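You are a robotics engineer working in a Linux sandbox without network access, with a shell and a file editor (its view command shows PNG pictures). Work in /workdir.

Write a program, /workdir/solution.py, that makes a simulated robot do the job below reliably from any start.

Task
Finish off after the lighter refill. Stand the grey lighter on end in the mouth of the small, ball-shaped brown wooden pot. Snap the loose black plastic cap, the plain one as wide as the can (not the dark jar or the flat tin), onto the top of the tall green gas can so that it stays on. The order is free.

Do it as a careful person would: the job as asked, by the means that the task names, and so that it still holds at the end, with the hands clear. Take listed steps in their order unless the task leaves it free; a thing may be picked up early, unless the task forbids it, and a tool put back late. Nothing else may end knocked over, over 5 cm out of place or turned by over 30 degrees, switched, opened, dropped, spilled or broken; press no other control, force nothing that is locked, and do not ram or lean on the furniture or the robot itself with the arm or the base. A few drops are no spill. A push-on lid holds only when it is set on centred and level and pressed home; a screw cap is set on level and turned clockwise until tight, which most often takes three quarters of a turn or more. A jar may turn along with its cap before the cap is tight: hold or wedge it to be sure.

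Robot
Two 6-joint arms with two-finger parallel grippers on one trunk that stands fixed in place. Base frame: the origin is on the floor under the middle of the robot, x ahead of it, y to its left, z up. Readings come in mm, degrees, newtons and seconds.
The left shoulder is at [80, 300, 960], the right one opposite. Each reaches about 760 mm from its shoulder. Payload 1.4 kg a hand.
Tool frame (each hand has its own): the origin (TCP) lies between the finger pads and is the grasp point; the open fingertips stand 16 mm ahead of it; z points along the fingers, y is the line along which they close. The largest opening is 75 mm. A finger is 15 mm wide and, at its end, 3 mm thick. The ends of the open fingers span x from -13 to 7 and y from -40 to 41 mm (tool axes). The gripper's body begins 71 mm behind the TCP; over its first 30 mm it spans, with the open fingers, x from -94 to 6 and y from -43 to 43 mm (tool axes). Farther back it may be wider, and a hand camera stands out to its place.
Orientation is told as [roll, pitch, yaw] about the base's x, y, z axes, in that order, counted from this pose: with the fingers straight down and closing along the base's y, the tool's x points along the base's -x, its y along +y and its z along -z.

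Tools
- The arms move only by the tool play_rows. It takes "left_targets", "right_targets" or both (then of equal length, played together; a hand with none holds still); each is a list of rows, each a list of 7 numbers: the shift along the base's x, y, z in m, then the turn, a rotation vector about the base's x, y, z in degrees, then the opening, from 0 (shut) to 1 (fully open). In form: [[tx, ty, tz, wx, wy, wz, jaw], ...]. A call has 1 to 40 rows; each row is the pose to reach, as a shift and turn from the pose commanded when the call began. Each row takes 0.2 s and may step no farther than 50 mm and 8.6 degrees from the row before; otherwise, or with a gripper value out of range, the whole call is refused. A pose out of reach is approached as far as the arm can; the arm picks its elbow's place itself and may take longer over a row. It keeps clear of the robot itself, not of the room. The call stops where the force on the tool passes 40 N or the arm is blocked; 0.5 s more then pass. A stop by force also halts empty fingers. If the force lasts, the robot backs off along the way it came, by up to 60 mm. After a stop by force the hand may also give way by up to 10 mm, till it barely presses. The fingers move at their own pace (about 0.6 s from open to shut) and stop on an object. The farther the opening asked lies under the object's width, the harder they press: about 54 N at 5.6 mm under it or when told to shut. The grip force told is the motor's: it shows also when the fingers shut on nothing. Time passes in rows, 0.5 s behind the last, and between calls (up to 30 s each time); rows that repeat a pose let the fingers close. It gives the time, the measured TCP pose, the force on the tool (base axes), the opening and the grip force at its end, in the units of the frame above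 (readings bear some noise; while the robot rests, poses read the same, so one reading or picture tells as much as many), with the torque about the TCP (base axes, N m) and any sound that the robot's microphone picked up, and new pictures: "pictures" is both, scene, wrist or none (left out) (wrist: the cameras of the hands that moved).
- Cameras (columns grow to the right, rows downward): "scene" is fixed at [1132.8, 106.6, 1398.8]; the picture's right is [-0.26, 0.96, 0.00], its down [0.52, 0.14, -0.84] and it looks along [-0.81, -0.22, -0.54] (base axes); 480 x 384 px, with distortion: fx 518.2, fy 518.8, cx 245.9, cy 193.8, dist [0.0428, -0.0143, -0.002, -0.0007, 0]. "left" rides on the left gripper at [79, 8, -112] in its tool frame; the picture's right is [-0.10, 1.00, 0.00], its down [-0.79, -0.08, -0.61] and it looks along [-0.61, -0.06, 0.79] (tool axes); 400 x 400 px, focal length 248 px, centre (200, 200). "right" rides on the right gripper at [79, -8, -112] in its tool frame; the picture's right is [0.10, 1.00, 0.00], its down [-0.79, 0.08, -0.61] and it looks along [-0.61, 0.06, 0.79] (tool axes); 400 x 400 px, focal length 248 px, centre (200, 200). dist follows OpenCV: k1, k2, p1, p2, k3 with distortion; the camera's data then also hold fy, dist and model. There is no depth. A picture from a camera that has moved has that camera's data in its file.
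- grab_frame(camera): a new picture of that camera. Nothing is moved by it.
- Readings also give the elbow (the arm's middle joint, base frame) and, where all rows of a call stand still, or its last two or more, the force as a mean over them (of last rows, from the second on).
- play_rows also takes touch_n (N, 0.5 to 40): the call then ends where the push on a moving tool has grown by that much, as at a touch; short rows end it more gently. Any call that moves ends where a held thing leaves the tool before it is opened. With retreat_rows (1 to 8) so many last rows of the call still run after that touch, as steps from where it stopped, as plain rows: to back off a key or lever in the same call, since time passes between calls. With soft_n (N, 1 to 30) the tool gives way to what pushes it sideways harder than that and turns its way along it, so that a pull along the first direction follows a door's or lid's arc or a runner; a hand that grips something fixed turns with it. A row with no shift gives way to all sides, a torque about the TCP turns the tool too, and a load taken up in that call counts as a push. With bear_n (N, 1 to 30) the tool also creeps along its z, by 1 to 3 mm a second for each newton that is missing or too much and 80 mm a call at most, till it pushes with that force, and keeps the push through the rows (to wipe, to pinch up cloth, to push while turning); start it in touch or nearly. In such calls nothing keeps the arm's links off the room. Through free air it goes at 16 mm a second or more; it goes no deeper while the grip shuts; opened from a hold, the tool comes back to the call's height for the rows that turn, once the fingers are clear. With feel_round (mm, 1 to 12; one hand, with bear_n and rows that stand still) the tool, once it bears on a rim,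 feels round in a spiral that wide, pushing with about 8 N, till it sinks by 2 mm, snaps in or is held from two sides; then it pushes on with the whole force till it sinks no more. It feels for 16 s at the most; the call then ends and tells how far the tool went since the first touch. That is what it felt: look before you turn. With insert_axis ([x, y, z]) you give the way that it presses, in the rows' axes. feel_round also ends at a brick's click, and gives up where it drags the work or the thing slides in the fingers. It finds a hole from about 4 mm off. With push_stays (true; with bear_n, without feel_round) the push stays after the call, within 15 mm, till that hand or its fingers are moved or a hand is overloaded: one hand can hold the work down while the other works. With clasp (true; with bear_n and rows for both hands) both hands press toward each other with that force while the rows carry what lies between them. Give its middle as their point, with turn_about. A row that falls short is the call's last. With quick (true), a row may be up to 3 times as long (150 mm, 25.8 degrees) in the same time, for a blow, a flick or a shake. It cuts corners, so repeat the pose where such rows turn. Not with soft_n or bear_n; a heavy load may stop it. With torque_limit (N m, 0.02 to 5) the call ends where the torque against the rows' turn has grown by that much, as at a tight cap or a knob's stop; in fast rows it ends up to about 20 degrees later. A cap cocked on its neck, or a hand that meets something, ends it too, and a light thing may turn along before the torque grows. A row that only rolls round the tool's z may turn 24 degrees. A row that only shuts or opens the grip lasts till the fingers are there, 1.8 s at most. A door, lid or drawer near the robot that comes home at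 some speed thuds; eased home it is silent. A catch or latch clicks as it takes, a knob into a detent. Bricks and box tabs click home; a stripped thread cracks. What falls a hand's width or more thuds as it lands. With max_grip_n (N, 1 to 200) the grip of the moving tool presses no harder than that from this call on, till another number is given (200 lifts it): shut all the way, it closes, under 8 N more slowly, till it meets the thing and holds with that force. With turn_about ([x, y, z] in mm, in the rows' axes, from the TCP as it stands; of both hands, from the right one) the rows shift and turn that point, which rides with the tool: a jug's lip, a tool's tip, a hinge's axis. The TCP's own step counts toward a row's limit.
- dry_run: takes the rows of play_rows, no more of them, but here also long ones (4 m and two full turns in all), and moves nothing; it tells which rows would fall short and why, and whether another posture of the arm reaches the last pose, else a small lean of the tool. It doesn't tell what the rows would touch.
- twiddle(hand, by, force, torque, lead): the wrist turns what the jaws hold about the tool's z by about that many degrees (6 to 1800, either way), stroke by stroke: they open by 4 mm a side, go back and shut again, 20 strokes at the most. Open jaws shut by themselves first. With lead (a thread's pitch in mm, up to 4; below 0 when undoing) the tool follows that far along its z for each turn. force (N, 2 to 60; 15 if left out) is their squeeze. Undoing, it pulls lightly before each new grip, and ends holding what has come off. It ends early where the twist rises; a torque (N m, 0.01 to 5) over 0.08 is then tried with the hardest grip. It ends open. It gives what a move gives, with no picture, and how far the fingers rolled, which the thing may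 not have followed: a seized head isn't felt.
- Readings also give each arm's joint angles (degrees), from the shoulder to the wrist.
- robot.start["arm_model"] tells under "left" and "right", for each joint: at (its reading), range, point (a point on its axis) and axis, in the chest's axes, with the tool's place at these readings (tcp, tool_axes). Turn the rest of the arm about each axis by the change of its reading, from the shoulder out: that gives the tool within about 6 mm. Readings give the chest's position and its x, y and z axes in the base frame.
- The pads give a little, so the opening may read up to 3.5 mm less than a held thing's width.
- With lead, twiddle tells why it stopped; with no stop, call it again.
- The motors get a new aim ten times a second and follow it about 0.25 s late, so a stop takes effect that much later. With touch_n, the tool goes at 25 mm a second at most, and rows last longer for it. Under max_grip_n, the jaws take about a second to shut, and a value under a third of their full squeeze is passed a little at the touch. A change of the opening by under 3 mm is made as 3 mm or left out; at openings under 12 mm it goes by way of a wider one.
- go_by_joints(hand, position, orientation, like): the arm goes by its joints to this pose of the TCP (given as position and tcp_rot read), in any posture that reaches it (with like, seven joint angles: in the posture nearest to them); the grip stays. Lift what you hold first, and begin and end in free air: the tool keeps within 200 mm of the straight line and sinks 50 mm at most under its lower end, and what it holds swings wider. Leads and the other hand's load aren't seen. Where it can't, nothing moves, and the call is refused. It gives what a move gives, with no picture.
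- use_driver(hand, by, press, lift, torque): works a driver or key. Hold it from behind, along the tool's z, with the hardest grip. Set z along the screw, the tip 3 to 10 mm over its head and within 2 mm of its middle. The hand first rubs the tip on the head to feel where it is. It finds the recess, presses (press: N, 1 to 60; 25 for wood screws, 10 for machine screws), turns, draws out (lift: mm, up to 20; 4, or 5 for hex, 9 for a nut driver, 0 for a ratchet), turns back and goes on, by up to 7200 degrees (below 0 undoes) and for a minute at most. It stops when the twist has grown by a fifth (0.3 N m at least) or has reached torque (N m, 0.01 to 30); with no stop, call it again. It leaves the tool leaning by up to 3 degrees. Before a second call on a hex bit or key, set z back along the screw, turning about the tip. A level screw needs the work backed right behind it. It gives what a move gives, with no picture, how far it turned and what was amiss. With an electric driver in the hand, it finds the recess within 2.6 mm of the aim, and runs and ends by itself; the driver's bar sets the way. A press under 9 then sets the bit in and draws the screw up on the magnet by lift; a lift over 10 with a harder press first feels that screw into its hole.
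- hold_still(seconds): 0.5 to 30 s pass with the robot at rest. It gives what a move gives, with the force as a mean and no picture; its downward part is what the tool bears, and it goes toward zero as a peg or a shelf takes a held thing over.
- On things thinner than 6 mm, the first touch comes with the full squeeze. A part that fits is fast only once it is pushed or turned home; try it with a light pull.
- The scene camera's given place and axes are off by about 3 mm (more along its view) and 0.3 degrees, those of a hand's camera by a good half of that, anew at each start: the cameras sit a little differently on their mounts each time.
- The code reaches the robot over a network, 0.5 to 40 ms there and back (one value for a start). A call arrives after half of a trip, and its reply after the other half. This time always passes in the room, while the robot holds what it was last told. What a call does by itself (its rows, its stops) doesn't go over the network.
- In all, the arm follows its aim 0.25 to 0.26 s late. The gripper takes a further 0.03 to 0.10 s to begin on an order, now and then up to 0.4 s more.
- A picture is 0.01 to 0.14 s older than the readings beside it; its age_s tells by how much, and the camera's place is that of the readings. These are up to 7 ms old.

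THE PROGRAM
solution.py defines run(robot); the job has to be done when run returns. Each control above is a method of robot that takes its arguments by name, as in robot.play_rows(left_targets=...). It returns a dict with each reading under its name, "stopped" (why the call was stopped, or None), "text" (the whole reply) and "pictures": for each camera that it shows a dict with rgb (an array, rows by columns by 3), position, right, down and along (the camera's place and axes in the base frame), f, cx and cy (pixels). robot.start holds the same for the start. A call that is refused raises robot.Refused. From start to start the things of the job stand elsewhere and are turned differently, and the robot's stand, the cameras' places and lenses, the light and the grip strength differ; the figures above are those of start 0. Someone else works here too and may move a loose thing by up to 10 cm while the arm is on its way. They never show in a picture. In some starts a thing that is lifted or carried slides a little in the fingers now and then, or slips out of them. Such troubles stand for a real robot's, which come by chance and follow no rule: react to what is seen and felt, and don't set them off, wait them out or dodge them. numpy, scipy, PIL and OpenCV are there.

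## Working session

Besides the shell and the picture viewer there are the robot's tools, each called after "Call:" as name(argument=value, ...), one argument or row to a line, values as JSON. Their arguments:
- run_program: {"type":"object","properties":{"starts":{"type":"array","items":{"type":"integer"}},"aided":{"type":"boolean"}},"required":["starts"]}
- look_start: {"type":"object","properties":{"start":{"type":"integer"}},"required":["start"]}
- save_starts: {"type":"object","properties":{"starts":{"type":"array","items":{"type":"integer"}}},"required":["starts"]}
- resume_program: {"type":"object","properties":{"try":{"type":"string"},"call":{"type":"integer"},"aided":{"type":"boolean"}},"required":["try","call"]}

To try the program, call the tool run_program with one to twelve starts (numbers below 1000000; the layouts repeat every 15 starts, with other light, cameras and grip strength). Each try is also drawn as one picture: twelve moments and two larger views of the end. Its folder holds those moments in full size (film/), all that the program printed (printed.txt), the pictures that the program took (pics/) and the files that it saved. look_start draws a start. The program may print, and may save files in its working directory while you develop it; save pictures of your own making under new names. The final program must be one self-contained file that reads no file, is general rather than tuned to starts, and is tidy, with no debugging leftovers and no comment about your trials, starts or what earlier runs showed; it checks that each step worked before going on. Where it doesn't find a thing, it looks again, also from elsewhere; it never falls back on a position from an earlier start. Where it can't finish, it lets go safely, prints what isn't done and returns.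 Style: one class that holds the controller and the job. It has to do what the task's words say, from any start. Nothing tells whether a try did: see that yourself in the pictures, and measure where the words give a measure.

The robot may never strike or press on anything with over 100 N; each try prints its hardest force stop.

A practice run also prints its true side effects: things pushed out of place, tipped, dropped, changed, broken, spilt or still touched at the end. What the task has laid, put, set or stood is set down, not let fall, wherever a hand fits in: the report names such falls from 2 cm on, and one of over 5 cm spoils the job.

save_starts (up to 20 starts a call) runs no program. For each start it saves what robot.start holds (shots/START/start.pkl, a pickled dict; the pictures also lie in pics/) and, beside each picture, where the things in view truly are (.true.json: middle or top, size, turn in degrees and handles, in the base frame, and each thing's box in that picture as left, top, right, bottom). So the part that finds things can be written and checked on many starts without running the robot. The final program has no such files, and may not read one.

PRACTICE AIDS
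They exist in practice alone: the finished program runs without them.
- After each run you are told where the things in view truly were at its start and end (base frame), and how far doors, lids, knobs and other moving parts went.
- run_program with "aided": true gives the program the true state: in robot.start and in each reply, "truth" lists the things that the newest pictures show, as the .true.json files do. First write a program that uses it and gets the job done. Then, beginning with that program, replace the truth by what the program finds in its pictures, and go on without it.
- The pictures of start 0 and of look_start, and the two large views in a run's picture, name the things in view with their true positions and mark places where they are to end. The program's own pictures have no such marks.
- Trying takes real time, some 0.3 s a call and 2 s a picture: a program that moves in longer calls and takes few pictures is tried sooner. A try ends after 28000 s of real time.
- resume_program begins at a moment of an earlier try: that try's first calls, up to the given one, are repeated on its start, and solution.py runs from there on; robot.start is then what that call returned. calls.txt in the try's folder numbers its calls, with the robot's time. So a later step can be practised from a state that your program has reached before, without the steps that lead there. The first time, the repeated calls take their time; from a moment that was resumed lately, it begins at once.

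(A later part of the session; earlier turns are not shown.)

Call:
run_program(
  starts=[483075,137732,634534,617585,412104,542065,919422,690223,31574,215056,985867,279101],
)

```text
start 483075: the program ran to its end; ended at 188 s after 105 calls; force stops 0; side effects: none; picture: runs/064_start483075/film.png
truly, at the start (base frame, mm): pocket lighter middle [528.0, 45.0, 768.0], turned -85.0 degrees; small wooden pot middle [569.0, -249.0, 784.0], turned 132.0 degrees; butane can middle [549.0, 113.0, 857.0], turned -75.0 degrees; square file middle [483.0, 267.0, 763.0], turned -65.0 degrees; mechanical pencil middle [549.0, 219.0, 764.0], turned -48.0 degrees; steel micro spatula middle [515.0, 155.0, 762.0], turned 6.0 degrees; stubby screwdriver middle [612.0, 221.0, 770.0], turned 14.0 degrees; ballpoint pen middle [616.0, 215.0, 765.0], turned -94.0 degrees; thick filling nozzle middle [500.0, 78.0, 767.0], turned 0.0 degrees; clipper lever middle [654.0, 291.0, 767.0], turned to -0.0 degrees (shut 0.0, open 360.0); nail clipper middle [655.0, 293.0, 765.0], turned -109.0 degrees; brass spacer middle [668.0, 331.0, 764.0], turned 16.0 degrees; chewing gum pack middle [667.0, 234.0, 764.0], turned -39.0 degrees; splitter lead middle [630.0, 142.0, 764.0]; splitter socket middle [602.0, 97.0, 765.0], turned 82.0 degrees; splitter lead middle [638.0, 138.0, 764.0]
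truly, at the end (base frame, mm): pocket lighter middle [569.0, -249.0, 804.0], turned -81.0 degrees; small wooden pot middle [569.0, -249.0, 784.0], turned 132.0 degrees; butane can middle [552.0, 116.0, 857.0], turned -75.0 degrees; square file middle [483.0, 267.0, 763.0], turned -65.0 degrees; can cap middle [552.0, 116.0, 959.0], turned 6.0 degrees; mechanical pencil middle [549.0, 219.0, 764.0], turned -48.0 degrees; stubby screwdriver middle [612.0, 221.0, 770.0], turned 14.0 degrees; ballpoint pen middle [616.0, 215.0, 765.0], turned -94.0 degrees; paper tissue strip middle [530.0, 25.0, 763.0], its own corners [[478.0, -143.0, 760.0], [573.0, -141.0, 760.0], [601.0, 180.0, 767.0], [495.0, 178.0, 772.0]], 100% lying open; splitter socket middle [602.0, 97.0, 765.0], turned 82.0 degrees; clipper lever middle [654.0, 291.0, 767.0], turned to -0.0 degrees (shut 0.0, open 360.0); splitter lead middle [630.0, 142.0, 764.0]; push pin middle [537.0, 5.0, 765.0], turned 79.0 degrees; splitter lead middle [638.0, 138.0, 764.0]; splitter socket middle [615.0, 95.0, 765.0], turned 88.0 degrees; chewing gum pack middle [667.0, 234.0, 764.0], turned -39.0 degrees
truly, parts that move: clipper lever turns from 0 (shut) to 360 (open) degrees: -0 at the start, -0 to -0 on the way, -0 at the end; gas lever slides from 0 (shut) to 3 (open) mm: -0 at the start, -0 to -0 on the way, -0 at the end; torch button slides from 0 (shut) to 2 (open) mm: -0 at the start, -0 to -0 on the way, -0 at the end; spark wheel turns from 0 (shut) to 360 (open) degrees: 0 at the start, 0 to 0 on the way, 0 at the end; valve stem slides from 0 (shut) to 2 (open) mm: -0 at the start, -0 to -0 on the way, -0 at the end

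start 137732: the program ran to its end; ended at 275 s after 145 calls; force stops 0; side effects: butane can tipped; butane can/cap tipped; butane can on the floor; butane can/cap on the floor; butane can was pushed out of place; butane can was dropped, not set down; picture: runs/064_start137732/film.png
truly, at the start (base frame, mm): pocket lighter middle [478.0, -5.0, 768.0], turned -85.0 degrees; small wooden pot middle [581.0, -265.0, 784.0], turned 71.0 degrees; butane can middle [499.0, 63.0, 857.0], turned -75.0 degrees; square file middle [433.0, 217.0, 763.0], turned -65.0 degrees; mechanical pencil middle [499.0, 169.0, 764.0], turned -48.0 degrees; steel micro spatula middle [465.0, 105.0, 762.0], turned 6.0 degrees; push pin middle [488.0, -47.0, 765.0], turned 76.0 degrees; stubby screwdriver middle [562.0, 171.0, 770.0], turned 14.0 degrees; can cap middle [600.0, -100.0, 778.0], turned 0.0 degrees; paper tissue strip middle [480.0, -24.0, 761.0], its own corners [[427.0, -193.0, 760.0], [523.0, -193.0, 760.0], [545.0, 145.0, 771.0], [441.0, 129.0, 763.0]], 100% lying open; ballpoint pen middle [566.0, 165.0, 765.0], turned -94.0 degrees; clipper lever middle [604.0, 241.0, 767.0], turned to -0.0 degrees (shut 0.0, open 360.0); nail clipper middle [605.0, 243.0, 765.0], turned -109.0 degrees; thick filling nozzle middle [450.0, 28.0, 767.0], turned 0.0 degrees; brass spacer middle [618.0, 281.0, 764.0], turned 16.0 degrees; chewing gum pack middle [617.0, 184.0, 764.0], turned -39.0 degrees
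truly, at the end (base frame, mm): pocket lighter middle [579.0, -264.0, 804.0], turned -82.0 degrees; small wooden pot middle [581.0, -265.0, 784.0], turned 71.0 degrees; butane can middle [1648.0, -2297.0, 26.0], turned -82.0 degrees; square file middle [433.0, 217.0, 763.0], turned -65.0 degrees; mechanical pencil middle [499.0, 169.0, 764.0], turned -48.0 degrees; steel micro spatula middle [465.0, 105.0, 762.0], turned 6.0 degrees; stubby screwdriver middle [562.0, 171.0, 770.0], turned 14.0 degrees; ballpoint pen middle [566.0, 165.0, 765.0], turned -94.0 degrees; push pin middle [486.0, -64.0, 765.0], turned 36.0 degrees; thick filling nozzle middle [455.0, 28.0, 767.0], turned 1.0 degrees; paper tissue strip middle [488.0, -35.0, 764.0], its own corners [[433.0, -193.0, 760.0], [529.0, -192.0, 760.0], [575.0, 71.0, 770.0], [478.0, 112.0, 766.0]], 95% lying open; chewing gum pack middle [617.0, 184.0, 764.0], turned -39.0 degrees; smoked box lid middle [682.0, 261.0, 863.0], turned to -0.0 degrees (shut 0.0, open 110.0); splitter lead middle [580.0, 92.0, 763.0]; splitter lead middle [588.0, 88.0, 764.0]; splitter socket middle [552.0, 47.0, 765.0], turned 82.0 degrees
truly, parts that move: clipper lever turns from 0 (shut) to 360 (open) degrees: -0 at the start, -0 to -0 on the way, -0 at the end; torch button slides from 0 (shut) to 2 (open) mm: -0 at the start, -0 to -0 on the way, -0 at the end; gas lever slides from 0 (shut) to 3 (open) mm: -0 at the start, -0 to 0.5 on the way, -0 at the end; spark wheel turns from 0 (shut) to 360 (open) degrees: 0 at the start, 0 to 0 on the way, 0 at the end; valve stem slides from 0 (shut) to 2 (open) mm: -0 at the start, -0 to -0 on the way, -0 at the end; smoked box lid turns from 0 (shut) to 110 (open) degrees: -0 at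 the start, -0 to -0 on the way, -0 at the end
Setback: the can is not where it was.
Setback: the can is not where it was.
Setback: the can is not where it was.
Setback: the cap is not on the can.
Setback: the cap is not to be seen.
Setback: the can is not where it was.
Setback: an arm was stopped: stopped in row 16 (left hand): the arm was blocked (forearm on something outside); the commanded pose is now the measured one.
Setback: an arm was stopped: stopped in row 7 (left hand): the arm was blocked (forearm on something outside); the commanded pose is now the measured one.
Setback: an arm was stopped: stopped in row 8 (left hand): the arm was blocked (forearm on something outside); the commanded pose is now the measured one.
Not done: the cap is not snapped onto the can.

start 634534: the program ran to its end; ended at 194 s after 108 calls; force stops 0; side effects: none; picture: runs/064_start634534/film.png
truly, at the start (base frame, mm): pocket lighter middle [478.0, 45.0, 768.0], turned -85.0 degrees; small wooden pot middle [501.0, -195.0, 784.0], turned -97.0 degrees; butane can middle [499.0, 113.0, 857.0], turned -75.0 degrees; square file middle [433.0, 267.0, 763.0], turned -65.0 degrees; mechanical pencil middle [499.0, 219.0, 764.0], turned -48.0 degrees; steel micro spatula middle [465.0, 155.0, 762.0], turned 6.0 degrees; stubby screwdriver middle [562.0, 221.0, 770.0], turned 14.0 degrees; ballpoint pen middle [566.0, 215.0, 765.0], turned -94.0 degrees; clipper lever middle [604.0, 291.0, 767.0], turned to -0.0 degrees (shut 0.0, open 360.0); nail clipper middle [605.0, 293.0, 765.0], turned -109.0 degrees; brass spacer middle [618.0, 331.0, 764.0], turned 16.0 degrees; thick filling nozzle middle [450.0, 78.0, 767.0], turned 0.0 degrees;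 chewing gum pack middle [617.0, 234.0, 764.0], turned -39.0 degrees; splitter lead middle [580.0, 142.0, 764.0]; splitter socket middle [552.0, 97.0, 765.0], turned 82.0 degrees; splitter plug middle [629.0, 174.0, 765.0], turned 34.0 degrees
truly, at the end (base frame, mm): pocket lighter middle [502.0, -194.0, 804.0], turned -74.0 degrees; small wooden pot middle [501.0, -195.0, 784.0], turned -97.0 degrees; butane can middle [499.0, 113.0, 857.0], turned -76.0 degrees; spark wheel middle [502.0, -197.0, 843.0], turned to 0.0 degrees (shut 0.0, open 360.0); can cap middle [499.0, 113.0, 959.0], turned 10.0 degrees; square file middle [433.0, 267.0, 763.0], turned -65.0 degrees; steel micro spatula middle [465.0, 155.0, 762.0], turned 6.0 degrees; mechanical pencil middle [499.0, 219.0, 764.0], turned -48.0 degrees; stubby screwdriver middle [562.0, 221.0, 770.0], turned 14.0 degrees; ballpoint pen middle [566.0, 215.0, 765.0], turned -94.0 degrees; clipper lever middle [604.0, 291.0, 767.0], turned to -0.0 degrees (shut 0.0, open 360.0); splitter lead middle [580.0, 142.0, 764.0]; nail clipper middle [605.0, 293.0, 765.0], turned -109.0 degrees; splitter socket middle [552.0, 97.0, 765.0], turned 82.0 degrees; paper tissue strip middle [480.0, 26.0, 761.0], its own corners [[427.0, -143.0, 760.0], [523.0, -143.0, 760.0], [545.0, 195.0, 771.0], [441.0, 179.0, 763.0]], 100% lying open; splitter lead middle [588.0, 138.0, 764.0]
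truly, parts that move: clipper lever turns from 0 (shut) to 360 (open) degrees: -0 at the start, -0 to -0 on the way, -0 at the end; smoked box lid turns from 0 (shut) to 110 (open) degrees: -0 at the start, -0 to -0 on the way, -0 at the end; gas lever slides from 0 (shut) to 3 (open) mm: -0 at the start, -0 to -0 on the way, -0 at the end; spark wheel turns from 0 (shut) to 360 (open) degrees: 0 at the start, 0 to 0 on the way, 0 at the end; valve stem slides from 0 (shut) to 2 (open) mm: -0 at the start, -0 to -0 on the way, -0 at the end; torch button slides from 0 (shut) to 2 (open) mm: -0 at the start, -0 to -0 on the way, -0 at the end

start 617585: the program ran to its end; ended at 183 s after 109 calls; force stops 0; side effects: none; picture: runs/064_start617585/film.png
truly, at the start (base frame, mm): pocket lighter middle [478.0, 45.0, 768.0], turned -85.0 degrees; small wooden pot middle [723.0, -156.0, 784.0], turned -59.0 degrees; butane can middle [499.0, 113.0, 857.0], turned -75.0 degrees; square file middle [433.0, 267.0, 763.0], turned -65.0 degrees; mechanical pencil middle [499.0, 219.0, 764.0], turned -48.0 degrees; steel micro spatula middle [465.0, 155.0, 762.0], turned 6.0 degrees; stubby screwdriver middle [562.0, 221.0, 770.0], turned 14.0 degrees; ballpoint pen middle [566.0, 215.0, 765.0], turned -94.0 degrees; clipper lever middle [604.0, 291.0, 767.0], turned to -0.0 degrees (shut 0.0, open 360.0); nail clipper middle [605.0, 293.0, 765.0], turned -109.0 degrees; brass spacer middle [618.0, 331.0, 764.0], turned 16.0 degrees; thick filling nozzle middle [450.0, 78.0, 767.0], turned 0.0 degrees; chewing gum pack middle [617.0, 234.0, 764.0], turned -39.0 degrees; splitter lead middle [580.0, 142.0, 764.0]; splitter lead middle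 [588.0, 138.0, 764.0]; splitter socket middle [552.0, 97.0, 765.0], turned 82.0 degrees
truly, at the end (base frame, mm): pocket lighter middle [725.0, -154.0, 805.0], turned -74.0 degrees; small wooden pot middle [723.0, -156.0, 784.0], turned -59.0 degrees; butane can middle [499.0, 113.0, 857.0], turned -74.0 degrees; can cap middle [499.0, 113.0, 959.0], turned 11.0 degrees; square file middle [433.0, 267.0, 763.0], turned -65.0 degrees; mechanical pencil middle [499.0, 219.0, 764.0], turned -48.0 degrees; stubby screwdriver middle [562.0, 221.0, 770.0], turned 14.0 degrees; ballpoint pen middle [566.0, 215.0, 765.0], turned -94.0 degrees; clipper lever middle [604.0, 291.0, 767.0], turned to -0.0 degrees (shut 0.0, open 360.0); nail clipper middle [605.0, 293.0, 765.0], turned -109.0 degrees; splitter lead middle [580.0, 142.0, 764.0]; splitter socket middle [552.0, 97.0, 765.0], turned 82.0 degrees; paper tissue strip middle [480.0, 26.0, 761.0], its own corners [[427.0, -143.0, 760.0], [522.0, -143.0, 760.0], [545.0, 195.0, 771.0], [441.0, 179.0, 763.0]], 100% lying open; splitter lead middle [588.0, 138.0, 764.0]; chewing gum pack middle [617.0, 234.0, 764.0], turned -39.0 degrees; splitter socket middle [565.0, 95.0, 765.0], turned 88.0 degrees
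truly, parts that move: clipper lever turns from 0 (shut) to 360 (open) degrees: -0 at the start, -0 to -0 on the way, -0 at the end; gas lever slides from 0 (shut) to 3 (open) mm: -0 at the start, -0 to -0 on the way, -0 at the end; valve stem slides from 0 (shut) to 2 (open) mm: -0 at the start, -0 to -0 on the way, -0 at the end; torch button slides from 0 (shut) to 2 (open) mm: -0 at the start, -0 to -0 on the way, -0 at the end

start 412104: the program ran to its end; ended at 248 s after 142 calls; force stops 0; side effects: none; picture: runs/064_start412104/film.png
truly, at the start (base frame, mm): pocket lighter middle [478.0, 45.0, 768.0], turned -85.0 degrees; small wooden pot middle [572.0, -202.0, 784.0], turned -33.0 degrees; butane can middle [499.0, 113.0, 857.0], turned -75.0 degrees; square file middle [433.0, 267.0, 763.0], turned -65.0 degrees; mechanical pencil middle [499.0, 219.0, 764.0], turned -48.0 degrees; steel micro spatula middle [465.0, 155.0, 762.0], turned 6.0 degrees; stubby screwdriver middle [562.0, 221.0, 770.0], turned 14.0 degrees; ballpoint pen middle [566.0, 215.0, 765.0], turned -94.0 degrees; clipper lever middle [604.0, 291.0, 767.0], turned to -0.0 degrees (shut 0.0, open 360.0); nail clipper middle [605.0, 293.0, 765.0], turned -109.0 degrees; brass spacer middle [618.0, 331.0, 764.0], turned 16.0 degrees; thick filling nozzle middle [450.0, 78.0, 767.0], turned 0.0 degrees; chewing gum pack middle [617.0, 234.0, 764.0], turned -39.0 degrees; splitter lead middle [580.0, 142.0, 764.0]; splitter lead middle [588.0, 138.0, 764.0]; splitter socket middle [552.0, 97.0, 765.0], turned 82.0 degrees
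truly, at the end (base frame, mm): pocket lighter middle [571.0, -200.0, 804.0], turned -73.0 degrees; small wooden pot middle [572.0, -202.0, 784.0], turned -33.0 degrees; butane can middle [510.0, 126.0, 857.0], turned -79.0 degrees; can cap middle [509.0, 125.0, 959.0], turned 7.0 degrees; square file middle [433.0, 267.0, 763.0], turned -65.0 degrees; mechanical pencil middle [499.0, 219.0, 764.0], turned -48.0 degrees; spark wheel middle [571.0, -202.0, 843.0], turned to 0.0 degrees (shut 0.0, open 360.0); stubby screwdriver middle [562.0, 221.0, 770.0], turned 14.0 degrees; ballpoint pen middle [566.0, 215.0, 765.0], turned -94.0 degrees; clipper lever middle [604.0, 291.0, 767.0], turned to -0.0 degrees (shut 0.0, open 360.0); splitter lead middle [580.0, 142.0, 764.0]; nail clipper middle [605.0, 293.0, 765.0], turned -109.0 degrees; splitter socket middle [552.0, 97.0, 765.0], turned 82.0 degrees; paper tissue strip middle [480.0, 26.0, 762.0], its own corners [[427.0, -143.0, 760.0], [522.0, -143.0, 760.0], [544.0, 191.0, 780.0], [442.0, 179.0, 765.0]], 100% lying open; splitter lead middle [588.0, 138.0, 764.0]; chewing gum pack middle [617.0, 234.0, 764.0], turned -39.0 degrees
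truly, parts that move: clipper lever turns from 0 (shut) to 360 (open) degrees: -0 at the start, -0 to -0 on the way, -0 at the end; gas lever slides from 0 (shut) to 3 (open) mm: -0 at the start, -0 to -0 on the way, -0 at the end; torch button slides from 0 (shut) to 2 (open) mm: -0 at the start, -0 to -0 on the way, -0 at the end; spark wheel turns from 0 (shut) to 360 (open) degrees: 0 at the start, 0 to 0 on the way, 0 at the end; valve stem slides from 0 (shut) to 2 (open) mm: -0 at the start, -0 to -0 on the way, -0 at the end; upper ear cup turns from 0 (shut) to 60 (open) degrees: -0 at the start, -0 to -0 on the way, -0 at the end
Setback: the cap does not snap.

start 542065: the program ran to its end; ended at 189 s after 101 calls; force stops 0; side effects: none; picture: runs/064_start542065/film.png
truly, at the start (base frame, mm): pocket lighter middle [478.0, 95.0, 768.0], turned -85.0 degrees; small wooden pot middle [570.0, -241.0, 784.0], turned -122.0 degrees; butane can middle [499.0, 163.0, 857.0], turned -75.0 degrees; square file middle [433.0, 317.0, 763.0], turned -65.0 degrees; mechanical pencil middle [499.0, 269.0, 764.0], turned -48.0 degrees; steel micro spatula middle [465.0, 205.0, 762.0], turned 6.0 degrees; stubby screwdriver middle [562.0, 271.0, 770.0], turned 14.0 degrees; ballpoint pen middle [566.0, 265.0, 765.0], turned -94.0 degrees; thick filling nozzle middle [450.0, 128.0, 767.0], turned 0.0 degrees; clipper lever middle [604.0, 341.0, 767.0], turned to -0.0 degrees (shut 0.0, open 360.0); splitter lead middle [580.0, 192.0, 764.0]; nail clipper middle [605.0, 343.0, 765.0], turned -109.0 degrees; splitter socket middle [552.0, 147.0, 765.0], turned 82.0 degrees; chewing gum pack middle [617.0, 284.0, 764.0], turned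 -39.0 degrees; splitter lead middle [588.0, 188.0, 764.0]; splitter socket middle [565.0, 145.0, 765.0], turned 88.0 degrees
truly, at the end (base frame, mm): pocket lighter middle [569.0, -243.0, 804.0], turned -81.0 degrees; small wooden pot middle [570.0, -241.0, 784.0], turned -121.0 degrees; butane can middle [500.0, 163.0, 857.0], turned -75.0 degrees; can cap middle [499.0, 163.0, 959.0], turned 12.0 degrees; square file middle [433.0, 317.0, 763.0], turned -65.0 degrees; spark wheel middle [569.0, -245.0, 843.0], turned to 0.0 degrees (shut 0.0, open 360.0); mechanical pencil middle [499.0, 269.0, 764.0], turned -48.0 degrees; stubby screwdriver middle [562.0, 271.0, 770.0], turned 14.0 degrees; ballpoint pen middle [566.0, 265.0, 765.0], turned -94.0 degrees; paper tissue strip middle [486.0, 77.0, 762.0], its own corners [[441.0, -93.0, 760.0], [537.0, -87.0, 760.0], [548.0, 238.0, 779.0], [445.0, 230.0, 762.0]], 100% lying open; splitter socket middle [552.0, 147.0, 765.0], turned 82.0 degrees; push pin middle [492.0, 61.0, 765.0], turned 80.0 degrees; splitter lead middle [580.0, 192.0, 764.0]; splitter socket middle [565.0, 145.0, 765.0], turned 88.0 degrees; splitter lead middle [588.0, 188.0, 764.0]; thin gold ring middle [583.0, 168.0, 762.0], turned 19.0 degrees
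truly, parts that move: clipper lever turns from 0 (shut) to 360 (open) degrees: -0 at the start, -0 to -0 on the way, -0 at the end; gas lever slides from 0 (shut) to 3 (open) mm: -0 at the start, -0 to -0 on the way, -0 at the end; spark wheel turns from 0 (shut) to 360 (open) degrees: 0 at the start, 0 to 0 on the way, 0 at the end; torch button slides from 0 (shut) to 2 (open) mm: -0 at the start, -0 to -0 on the way, -0 at the end; valve stem slides from 0 (shut) to 2 (open) mm: -0 at the start, -0 to -0 on the way, -0 at the end

start 919422: the program ran to its end; ended at 193 s after 117 calls; force stops 0; side effects: none; picture: runs/064_start919422/film.png
truly, at the start (base frame, mm): pocket lighter middle [478.0, 45.0, 768.0], turned -85.0 degrees; small wooden pot middle [710.0, -154.0, 784.0], turned 13.0 degrees; butane can middle [499.0, 113.0, 857.0], turned -75.0 degrees; square file middle [433.0, 267.0, 763.0], turned -65.0 degrees; mechanical pencil middle [499.0, 219.0, 764.0], turned -48.0 degrees; steel micro spatula middle [465.0, 155.0, 762.0], turned 6.0 degrees; stubby screwdriver middle [562.0, 221.0, 770.0], turned 14.0 degrees; ballpoint pen middle [566.0, 215.0, 765.0], turned -94.0 degrees; clipper lever middle [604.0, 291.0, 767.0], turned to -0.0 degrees (shut 0.0, open 360.0); nail clipper middle [605.0, 293.0, 765.0], turned -109.0 degrees; brass spacer middle [618.0, 331.0, 764.0], turned 16.0 degrees; thick filling nozzle middle [450.0, 78.0, 767.0], turned 0.0 degrees; chewing gum pack middle [617.0, 234.0, 764.0], turned -39.0 degrees; splitter lead middle [580.0, 142.0, 764.0]; splitter lead middle [588.0, 138.0, 764.0]; splitter socket middle [552.0, 97.0, 765.0], turned 82.0 degrees
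truly, at the end (base frame, mm): pocket lighter middle [711.0, -157.0, 805.0], turned -73.0 degrees; small wooden pot middle [710.0, -154.0, 784.0], turned 13.0 degrees; butane can middle [499.0, 113.0, 857.0], turned -75.0 degrees; can cap middle [499.0, 113.0, 959.0], turned -6.0 degrees; square file middle [433.0, 267.0, 763.0], turned -65.0 degrees; mechanical pencil middle [499.0, 219.0, 764.0], turned -48.0 degrees; stubby screwdriver middle [562.0, 221.0, 770.0], turned 14.0 degrees; ballpoint pen middle [566.0, 215.0, 765.0], turned -94.0 degrees; clipper lever middle [604.0, 291.0, 767.0], turned to -0.0 degrees (shut 0.0, open 360.0); nail clipper middle [605.0, 293.0, 765.0], turned -109.0 degrees; splitter lead middle [580.0, 142.0, 764.0]; splitter socket middle [552.0, 97.0, 765.0], turned 82.0 degrees; paper tissue strip middle [480.0, 26.0, 761.0], its own corners [[427.0, -143.0, 760.0], [523.0, -143.0, 760.0], [545.0, 195.0, 771.0], [441.0, 179.0, 763.0]], 100% lying open; splitter lead middle [588.0, 138.0, 764.0]; chewing gum pack middle [617.0, 234.0, 764.0], turned -39.0 degrees; splitter socket middle [565.0, 95.0, 765.0], turned 88.0 degrees
truly, parts that move: clipper lever turns from 0 (shut) to 360 (open) degrees: -0 at the start, -0 to -0 on the way, -0 at the end; gas lever slides from 0 (shut) to 3 (open) mm: -0 at the start, -0 to -0 on the way, -0 at the end; torch button slides from 0 (shut) to 2 (open) mm: -0 at the start, -0 to -0 on the way, -0 at the end; valve stem slides from 0 (shut) to 2 (open) mm: -0 at the start, -0 to -0 on the way, -0 at the end; upper ear cup turns from 0 (shut) to 60 (open) degrees: -0 at the start, -0 to -0 on the way, -0 at the end

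start 690223: the program ran to its end; ended at 189 s after 105 calls; force stops 0; side effects: none; picture: runs/064_start690223/film.png
truly, at the start (base frame, mm): pocket lighter middle [528.0, 95.0, 768.0], turned -85.0 degrees; small wooden pot middle [636.0, -224.0, 784.0], turned 173.0 degrees; butane can middle [549.0, 163.0, 857.0], turned -75.0 degrees; square file middle [483.0, 317.0, 763.0], turned -65.0 degrees; steel micro spatula middle [515.0, 205.0, 762.0], turned 6.0 degrees; mechanical pencil middle [549.0, 269.0, 764.0], turned -48.0 degrees; stubby screwdriver middle [612.0, 271.0, 770.0], turned 14.0 degrees; thick filling nozzle middle [500.0, 128.0, 767.0], turned 0.0 degrees; ballpoint pen middle [616.0, 265.0, 765.0], turned -94.0 degrees; splitter lead middle [630.0, 192.0, 764.0]; paper tissue strip middle [530.0, 76.0, 761.0], its own corners [[477.0, -93.0, 760.0], [573.0, -93.0, 760.0], [595.0, 245.0, 771.0], [491.0, 229.0, 763.0]], 100% lying open; splitter socket middle [602.0, 147.0, 765.0], turned 82.0 degrees; clipper lever middle [654.0, 341.0, 767.0], turned to -0.0 degrees (shut 0.0, open 360.0); nail clipper middle [655.0, 343.0, 765.0], turned -109.0 degrees; splitter lead middle [638.0, 188.0, 764.0]; splitter socket middle [615.0, 145.0, 765.0], turned 88.0 degrees
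truly, at the end (base frame, mm): pocket lighter middle [636.0, -223.0, 804.0], turned -76.0 degrees; small wooden pot middle [636.0, -224.0, 784.0], turned 173.0 degrees; butane can middle [552.0, 163.0, 857.0], turned -77.0 degrees; can cap middle [552.0, 163.0, 959.0], turned 0.0 degrees; mechanical pencil middle [549.0, 269.0, 764.0], turned -48.0 degrees; stubby screwdriver middle [612.0, 271.0, 770.0], turned 14.0 degrees; spark wheel middle [637.0, -226.0, 843.0], turned to 0.0 degrees (shut 0.0, open 360.0); paper tissue strip middle [530.0, 76.0, 761.0], its own corners [[477.0, -93.0, 760.0], [573.0, -93.0, 760.0], [595.0, 245.0, 771.0], [491.0, 229.0, 763.0]], 100% lying open; ballpoint pen middle [616.0, 265.0, 765.0], turned -94.0 degrees; push pin middle [538.0, 54.0, 765.0], turned 76.0 degrees; splitter socket middle [602.0, 147.0, 765.0], turned 82.0 degrees; splitter lead middle [630.0, 192.0, 764.0]; splitter socket middle [615.0, 145.0, 765.0], turned 88.0 degrees; splitter lead middle [638.0, 188.0, 764.0]; thin gold ring middle [633.0, 168.0, 762.0], turned 19.0 degrees; clipper lever middle [654.0, 341.0, 767.0], turned to -0.0 degrees (shut 0.0, open 360.0)
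truly, parts that move: clipper lever turns from 0 (shut) to 360 (open) degrees: -0 at the start, -0 to -0 on the way, -0 at the end; gas lever slides from 0 (shut) to 3 (open) mm: -0 at the start, -0 to -0 on the way, -0 at the end; spark wheel turns from 0 (shut) to 360 (open) degrees: 0 at the start, 0 to 0 on the way, 0 at the end; valve stem slides from 0 (shut) to 2 (open) mm: -0 at the start, -0 to -0 on the way, -0 at the end

start 31574: the program ran to its end; ended at 196 s after 113 calls; force stops 0; side effects: none; picture: runs/064_start31574/film.png
truly, at the start (base frame, mm): pocket lighter middle [478.0, -5.0, 768.0], turned -85.0 degrees; small wooden pot middle [590.0, -236.0, 784.0], turned -103.0 degrees; butane can middle [499.0, 63.0, 857.0], turned -75.0 degrees; square file middle [433.0, 217.0, 763.0], turned -65.0 degrees; mechanical pencil middle [499.0, 169.0, 764.0], turned -48.0 degrees; steel micro spatula middle [465.0, 105.0, 762.0], turned 6.0 degrees; push pin middle [488.0, -47.0, 765.0], turned 76.0 degrees; stubby screwdriver middle [562.0, 171.0, 770.0], turned 14.0 degrees; can cap middle [600.0, -100.0, 778.0], turned 0.0 degrees; ballpoint pen middle [566.0, 165.0, 765.0], turned -94.0 degrees; paper tissue strip middle [480.0, -24.0, 761.0], its own corners [[427.0, -193.0, 760.0], [523.0, -193.0, 760.0], [545.0, 145.0, 771.0], [441.0, 129.0, 763.0]], 100% lying open; clipper lever middle [604.0, 241.0, 767.0], turned to -0.0 degrees (shut 0.0, open 360.0); nail clipper middle [605.0, 243.0, 765.0], turned -109.0 degrees; brass spacer middle [618.0, 281.0, 764.0], turned 16.0 degrees; chewing gum pack middle [617.0, 184.0, 764.0], turned -39.0 degrees; wrapped plaster middle [569.0, -10.0, 760.0], its own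 corners [[546.0, -51.0, 760.0], [611.0, 9.0, 760.0], [611.0, 9.0, 760.0], [531.0, -27.0, 761.0]], 100% lying open
truly, at the end (base frame, mm): pocket lighter middle [592.0, -236.0, 804.0], turned -75.0 degrees; small wooden pot middle [590.0, -236.0, 784.0], turned -103.0 degrees; butane can middle [502.0, 67.0, 857.0], turned -76.0 degrees; can cap middle [503.0, 67.0, 959.0], turned -17.0 degrees; mechanical pencil middle [499.0, 169.0, 764.0], turned -48.0 degrees; spark wheel middle [593.0, -238.0, 843.0], turned to 0.0 degrees (shut 0.0, open 360.0); stubby screwdriver middle [562.0, 171.0, 770.0], turned 14.0 degrees; ballpoint pen middle [566.0, 165.0, 765.0], turned -94.0 degrees; thick filling nozzle middle [450.0, 29.0, 767.0], turned 0.0 degrees; clipper lever middle [604.0, 241.0, 767.0], turned to -0.0 degrees (shut 0.0, open 360.0); nail clipper middle [605.0, 243.0, 765.0], turned -109.0 degrees; push pin middle [488.0, -46.0, 765.0], turned 76.0 degrees; brass spacer middle [618.0, 281.0, 764.0], turned 16.0 degrees; chewing gum pack middle [617.0, 184.0, 764.0], turned -39.0 degrees; paper tissue strip middle [480.0, -24.0, 761.0], its own corners [[427.0, -193.0, 760.0], [523.0, -193.0, 760.0], [545.0, 145.0, 773.0], [441.0, 130.0, 763.0]], 100% lying open; splitter lead middle [580.0, 92.0, 764.0]
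truly, parts that move: clipper lever turns from 0 (shut) to 360 (open) degrees: -0 at the start, -0 to -0 on the way, -0 at the end; torch button slides from 0 (shut) to 2 (open) mm: -0 at the start, -0 to -0 on the way, -0 at the end; valve stem slides from 0 (shut) to 2 (open) mm: -0 at the start, -0 to -0 on the way, -0 at the end; gas lever slides from 0 (shut) to 3 (open) mm: -0 at the start, -0 to -0 on the way, -0 at the end; spark wheel turns from 0 (shut) to 360 (open) degrees: 0 at the start, 0 to 0 on the way, 0 at the end; smoked box lid turns from 0 (shut) to 110 (open) degrees: -0 at the start, -0 to -0 on the way, -0 at the end

start 215056: the program ran to its end; ended at 188 s after 106 calls; force stops 0; side effects: none; picture: runs/064_start215056/film.png
truly, at the start (base frame, mm): pocket lighter middle [478.0, 45.0, 768.0], turned -85.0 degrees; small wooden pot middle [586.0, -285.0, 784.0], turned -130.0 degrees; butane can middle [499.0, 113.0, 857.0], turned -75.0 degrees; square file middle [433.0, 267.0, 763.0], turned -65.0 degrees; mechanical pencil middle [499.0, 219.0, 764.0], turned -48.0 degrees; steel micro spatula middle [465.0, 155.0, 762.0], turned 6.0 degrees; stubby screwdriver middle [562.0, 221.0, 770.0], turned 14.0 degrees; ballpoint pen middle [566.0, 215.0, 765.0], turned -94.0 degrees; clipper lever middle [604.0, 291.0, 767.0], turned to -0.0 degrees (shut 0.0, open 360.0); nail clipper middle [605.0, 293.0, 765.0], turned -109.0 degrees; brass spacer middle [618.0, 331.0, 764.0], turned 16.0 degrees; thick filling nozzle middle [450.0, 78.0, 767.0], turned 0.0 degrees; chewing gum pack middle [617.0, 234.0, 764.0], turned -39.0 degrees; splitter lead middle [580.0, 142.0, 764.0]; splitter lead middle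 [588.0, 138.0, 764.0]; splitter socket middle [552.0, 97.0, 765.0], turned 82.0 degrees
truly, at the end (base frame, mm): pocket lighter middle [587.0, -285.0, 804.0], turned -84.0 degrees; small wooden pot middle [586.0, -285.0, 784.0], turned -130.0 degrees; butane can middle [498.0, 113.0, 857.0], turned -75.0 degrees; can cap middle [498.0, 112.0, 959.0], turned 9.0 degrees; square file middle [433.0, 267.0, 763.0], turned -65.0 degrees; mechanical pencil middle [499.0, 219.0, 764.0], turned -48.0 degrees; stubby screwdriver middle [562.0, 221.0, 770.0], turned 14.0 degrees; ballpoint pen middle [566.0, 215.0, 765.0], turned -94.0 degrees; clipper lever middle [604.0, 291.0, 767.0], turned to -0.0 degrees (shut 0.0, open 360.0); splitter lead middle [580.0, 142.0, 764.0]; splitter socket middle [552.0, 97.0, 765.0], turned 82.0 degrees; paper tissue strip middle [480.0, 26.0, 761.0], its own corners [[427.0, -143.0, 760.0], [523.0, -143.0, 760.0], [545.0, 195.0, 771.0], [441.0, 179.0, 763.0]], 100% lying open; nail clipper middle [605.0, 293.0, 765.0], turned -109.0 degrees; splitter lead middle [588.0, 138.0, 764.0]; chewing gum pack middle [617.0, 234.0, 764.0], turned -39.0 degrees; splitter socket middle [565.0, 95.0, 765.0], turned 88.0 degrees
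truly, parts that move: clipper lever turns from 0 (shut) to 360 (open) degrees: -0 at the start, -0 to -0 on the way, -0 at the end; gas lever slides from 0 (shut) to 3 (open) mm: -0 at the start, -0 to -0 on the way, -0 at the end; spark wheel turns from 0 (shut) to 360 (open) degrees: 0 at the start, 0 to 0 on the way, 0 at the end; valve stem slides from 0 (shut) to 2 (open) mm: -0 at the start, -0 to -0 on the way, -0 at the end; ring box lid turns from 0 (shut) to 100 (open) degrees: -0 at the start, -0 to -0 on the way, -0 at the end; torch button slides from 0 (shut) to 2 (open) mm: -0 at the start, -0 to -0 on the way, -0 at the end

start 985867: the program ran to its end; ended at 191 s after 110 calls; force stops 0; side effects: none; picture: runs/064_start985867/film.png
truly, at the start (base frame, mm): pocket lighter middle [478.0, 45.0, 768.0], turned -85.0 degrees; small wooden pot middle [647.0, -277.0, 784.0], turned -46.0 degrees; butane can middle [499.0, 113.0, 857.0], turned -75.0 degrees; square file middle [433.0, 267.0, 763.0], turned -65.0 degrees; mechanical pencil middle [499.0, 219.0, 764.0], turned -48.0 degrees; steel micro spatula middle [465.0, 155.0, 762.0], turned 6.0 degrees; stubby screwdriver middle [562.0, 221.0, 770.0], turned 14.0 degrees; ballpoint pen middle [566.0, 215.0, 765.0], turned -94.0 degrees; clipper lever middle [604.0, 291.0, 767.0], turned to -0.0 degrees (shut 0.0, open 360.0); nail clipper middle [605.0, 293.0, 765.0], turned -109.0 degrees; brass spacer middle [618.0, 331.0, 764.0], turned 16.0 degrees; chewing gum pack middle [617.0, 234.0, 764.0], turned -39.0 degrees; splitter lead middle [580.0, 142.0, 764.0]; splitter lead middle [588.0, 138.0, 764.0]; smoked box lid middle [682.0, 311.0, 863.0], turned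 to -0.0 degrees (shut 0.0, open 110.0); splitter socket middle [552.0, 97.0, 765.0], turned 82.0 degrees
truly, at the end (base frame, mm): pocket lighter middle [648.0, -275.0, 804.0], turned -83.0 degrees; small wooden pot middle [647.0, -277.0, 784.0], turned -46.0 degrees; butane can middle [501.0, 113.0, 857.0], turned -76.0 degrees; can cap middle [501.0, 112.0, 959.0], turned 10.0 degrees; stubby screwdriver middle [562.0, 221.0, 770.0], turned 14.0 degrees; ballpoint pen middle [566.0, 215.0, 765.0], turned -94.0 degrees; clipper lever middle [604.0, 291.0, 767.0], turned to -0.0 degrees (shut 0.0, open 360.0); paper tissue strip middle [480.0, 27.0, 762.0], its own corners [[425.0, -140.0, 760.0], [520.0, -141.0, 760.0], [548.0, 191.0, 768.0], [443.0, 181.0, 768.0]], 100% lying open; splitter lead middle [580.0, 142.0, 764.0]; splitter socket middle [552.0, 97.0, 765.0], turned 82.0 degrees; nail clipper middle [605.0, 293.0, 765.0], turned -109.0 degrees; splitter lead middle [588.0, 138.0, 764.0]; chewing gum pack middle [617.0, 234.0, 764.0], turned -39.0 degrees; splitter socket middle [565.0, 95.0, 765.0], turned 88.0 degrees; thin gold ring middle [583.0, 118.0, 762.0], turned 19.0 degrees; brass spacer middle [618.0, 331.0, 764.0], turned 16.0 degrees
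truly, parts that move: clipper lever turns from 0 (shut) to 360 (open) degrees: -0 at the start, -0 to -0 on the way, -0 at the end; smoked box lid turns from 0 (shut) to 110 (open) degrees: -0 at the start, -0 to -0 on the way, -0 at the end; gas lever slides from 0 (shut) to 3 (open) mm: -0 at the start, -0 to -0 on the way, -0 at the end; spark wheel turns from 0 (shut) to 360 (open) degrees: 0 at the start, 0 to 0 on the way, 0 at the end; valve stem slides from 0 (shut) to 2 (open) mm: -0 at the start, -0 to -0 on the way, -0 at the end; torch button slides from 0 (shut) to 2 (open) mm: -0 at the start, -0 to -0 on the way, -0 at the end

start 279101: the program ran to its end; ended at 192 s after 114 calls; force stops 0; side effects: none; picture: runs/064_start279101/film.png
truly, at the start (base frame, mm): pocket lighter middle [478.0, 45.0, 768.0], turned -85.0 degrees; small wooden pot middle [546.0, -257.0, 784.0], turned 24.0 degrees; butane can middle [499.0, 113.0, 857.0], turned -75.0 degrees; square file middle [433.0, 267.0, 763.0], turned -65.0 degrees; mechanical pencil middle [499.0, 219.0, 764.0], turned -48.0 degrees; steel micro spatula middle [465.0, 155.0, 762.0], turned 6.0 degrees; stubby screwdriver middle [562.0, 221.0, 770.0], turned 14.0 degrees; ballpoint pen middle [566.0, 215.0, 765.0], turned -94.0 degrees; clipper lever middle [604.0, 291.0, 767.0], turned to -0.0 degrees (shut 0.0, open 360.0); nail clipper middle [605.0, 293.0, 765.0], turned -109.0 degrees; brass spacer middle [618.0, 331.0, 764.0], turned 16.0 degrees; thick filling nozzle middle [450.0, 78.0, 767.0], turned 0.0 degrees; chewing gum pack middle [617.0, 234.0, 764.0], turned -39.0 degrees; splitter lead middle [580.0, 142.0, 764.0]; splitter lead middle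 [588.0, 138.0, 764.0]; splitter socket middle [552.0, 97.0, 765.0], turned 82.0 degrees
truly, at the end (base frame, mm): pocket lighter middle [545.0, -258.0, 804.0], turned -78.0 degrees; small wooden pot middle [546.0, -257.0, 784.0], turned 24.0 degrees; butane can middle [499.0, 115.0, 857.0], turned -76.0 degrees; can cap middle [499.0, 114.0, 959.0], turned 9.0 degrees; square file middle [433.0, 267.0, 763.0], turned -65.0 degrees; mechanical pencil middle [499.0, 219.0, 764.0], turned -48.0 degrees; stubby screwdriver middle [562.0, 221.0, 770.0], turned 14.0 degrees; ballpoint pen middle [566.0, 215.0, 765.0], turned -94.0 degrees; clipper lever middle [604.0, 291.0, 767.0], turned to -0.0 degrees (shut 0.0, open 360.0); nail clipper middle [605.0, 293.0, 765.0], turned -109.0 degrees; splitter lead middle [580.0, 142.0, 764.0]; splitter socket middle [552.0, 97.0, 765.0], turned 82.0 degrees; paper tissue strip middle [480.0, 26.0, 761.0], its own corners [[427.0, -143.0, 760.0], [523.0, -143.0, 760.0], [545.0, 195.0, 772.0], [441.0, 179.0, 763.0]], 100% lying open; chewing gum pack middle [617.0, 234.0, 764.0], turned -39.0 degrees; splitter lead middle [588.0, 138.0, 764.0]; splitter socket middle [565.0, 95.0, 765.0], turned 88.0 degrees
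truly, parts that move: clipper lever turns from 0 (shut) to 360 (open) degrees: -0 at the start, -0 to -0 on the way, -0 at the end; valve stem slides from 0 (shut) to 2 (open) mm: -0 at the start, -0 to -0 on the way, -0 at the end; gas lever slides from 0 (shut) to 3 (open) mm: -0 at the start, -0 to -0 on the way, -0 at the end; spark wheel turns from 0 (shut) to 360 (open) degrees: 0 at the start, 0 to 0 on the way, 0 at the end; torch button slides from 0 (shut) to 2 (open) mm: -0 at the start, -0 to -0 on the way, -0 at the end
```

```bash
cd /workdir; ls runs/064_start137732/film | tr '\n' ' '; sed -n '1,3p;48,150p' runs/064_start137732/calls.txt | cut -c1-110
```

```text
00_0s.png 01_12s.png 02_32s.png 03_55s.png 04_77s.png 05_95s.png 06_116s.png 07_145s.png 08_175s.png 09_207s.png 10_236s.png 11_275s.png 1 0.1 s grab_frame
2 5.4 s play_rows
3 5.5 s grab_frame
48 77.1 s grab_frame
49 78.3 s play_rows
50 78.3 s grab_frame
51 80.9 s play_rows
52 81.0 s grab_frame
53 83.0 s play_rows
54 84.3 s play_rows
55 86.5 s play_rows
56 93.2 s play_rows
57 94.5 s play_rows
58 94.5 s grab_frame
59 94.7 s grab_frame
60 99.3 s play_rows
61 99.4 s grab_frame
62 103.9 s play_rows
63 108.5 s play_rows
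64 108.5 s grab_frame
65 116.0 s play_rows
66 117.3 s play_rows
67 117.3 s grab_frame
68 119.4 s play_rows
69 119.5 s grab_frame
70 121.5 s play_rows
71 121.6 s grab_frame
72 122.6 s play_rows
73 122.7 s grab_frame
74 124.3 s play_rows
75 124.4 s grab_frame
76 127.2 s play_rows
77 128.6 s play_rows
78 128.6 s grab_frame
79 135.5 s play_rows
80 136.5 s play_rows
81 136.5 s grab_frame
82 139.4 s hold_still
83 139.4 s grab_frame
84 145.0 s play_rows
85 151.2 s play_rows
86 151.2 s grab_frame
87 156.4 s play_rows
88 156.4 s grab_frame
89 159.3 s hold_still
90 159.3 s grab_frame
91 160.8 s play_rows
92 164.4 s play_rows
93 164.4 s grab_frame
94 165.8 s play_rows
95 165.9 s grab_frame
96 168.8 s hold_still
97 168.8 s grab_frame
98 170.4 s play_rows
99 170.4 s grab_frame
100 171.6 s play_rows
101 173.9 s play_rows
102 174.9 s play_rows
103 175.6 s play_rows
104 176.9 s play_rows
105 177.6 s play_rows
106 182.4 s play_rows
107 186.2 s play_rows
108 186.3 s grab_frame
109 191.3 s play_rows
110 195.9 s play_rows
111 195.9 s grab_frame
112 196.3 s grab_frame
113 200.4 s play_rows
114 204.5 s play_rows
115 204.6 s grab_frame
116 206.8 s play_rows
117 206.8 s grab_frame
118 209.7 s play_rows
119 209.7 s grab_frame
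120 212.8 s play_rows
121 212.8 s grab_frame
122 216.3 s play_rows
123 216.3 s grab_frame
124 220.8 s play_rows
125 220.8 s grab_frame
126 223.6 s play_rows
127 223.7 s grab_frame
128 224.0 s grab_frame
129 229.1 s play_rows
130 233.2 s play_rows
131 233.2 s grab_frame
132 236.3 s hold_still
133 236.3 s grab_frame
134 243.9 s play_rows
135 244.8 s play_rows
136 251.6 s play_rows
137 251.7 s grab_frame
138 256.9 s play_rows
139 260.6 s play_rows
140 262.6 s hold_still
141 264.7 s play_rows
142 266.8 s hold_still
143 269.0 s play_rows
144 271.0 s hold_still
145 274.6 s play_rows
```

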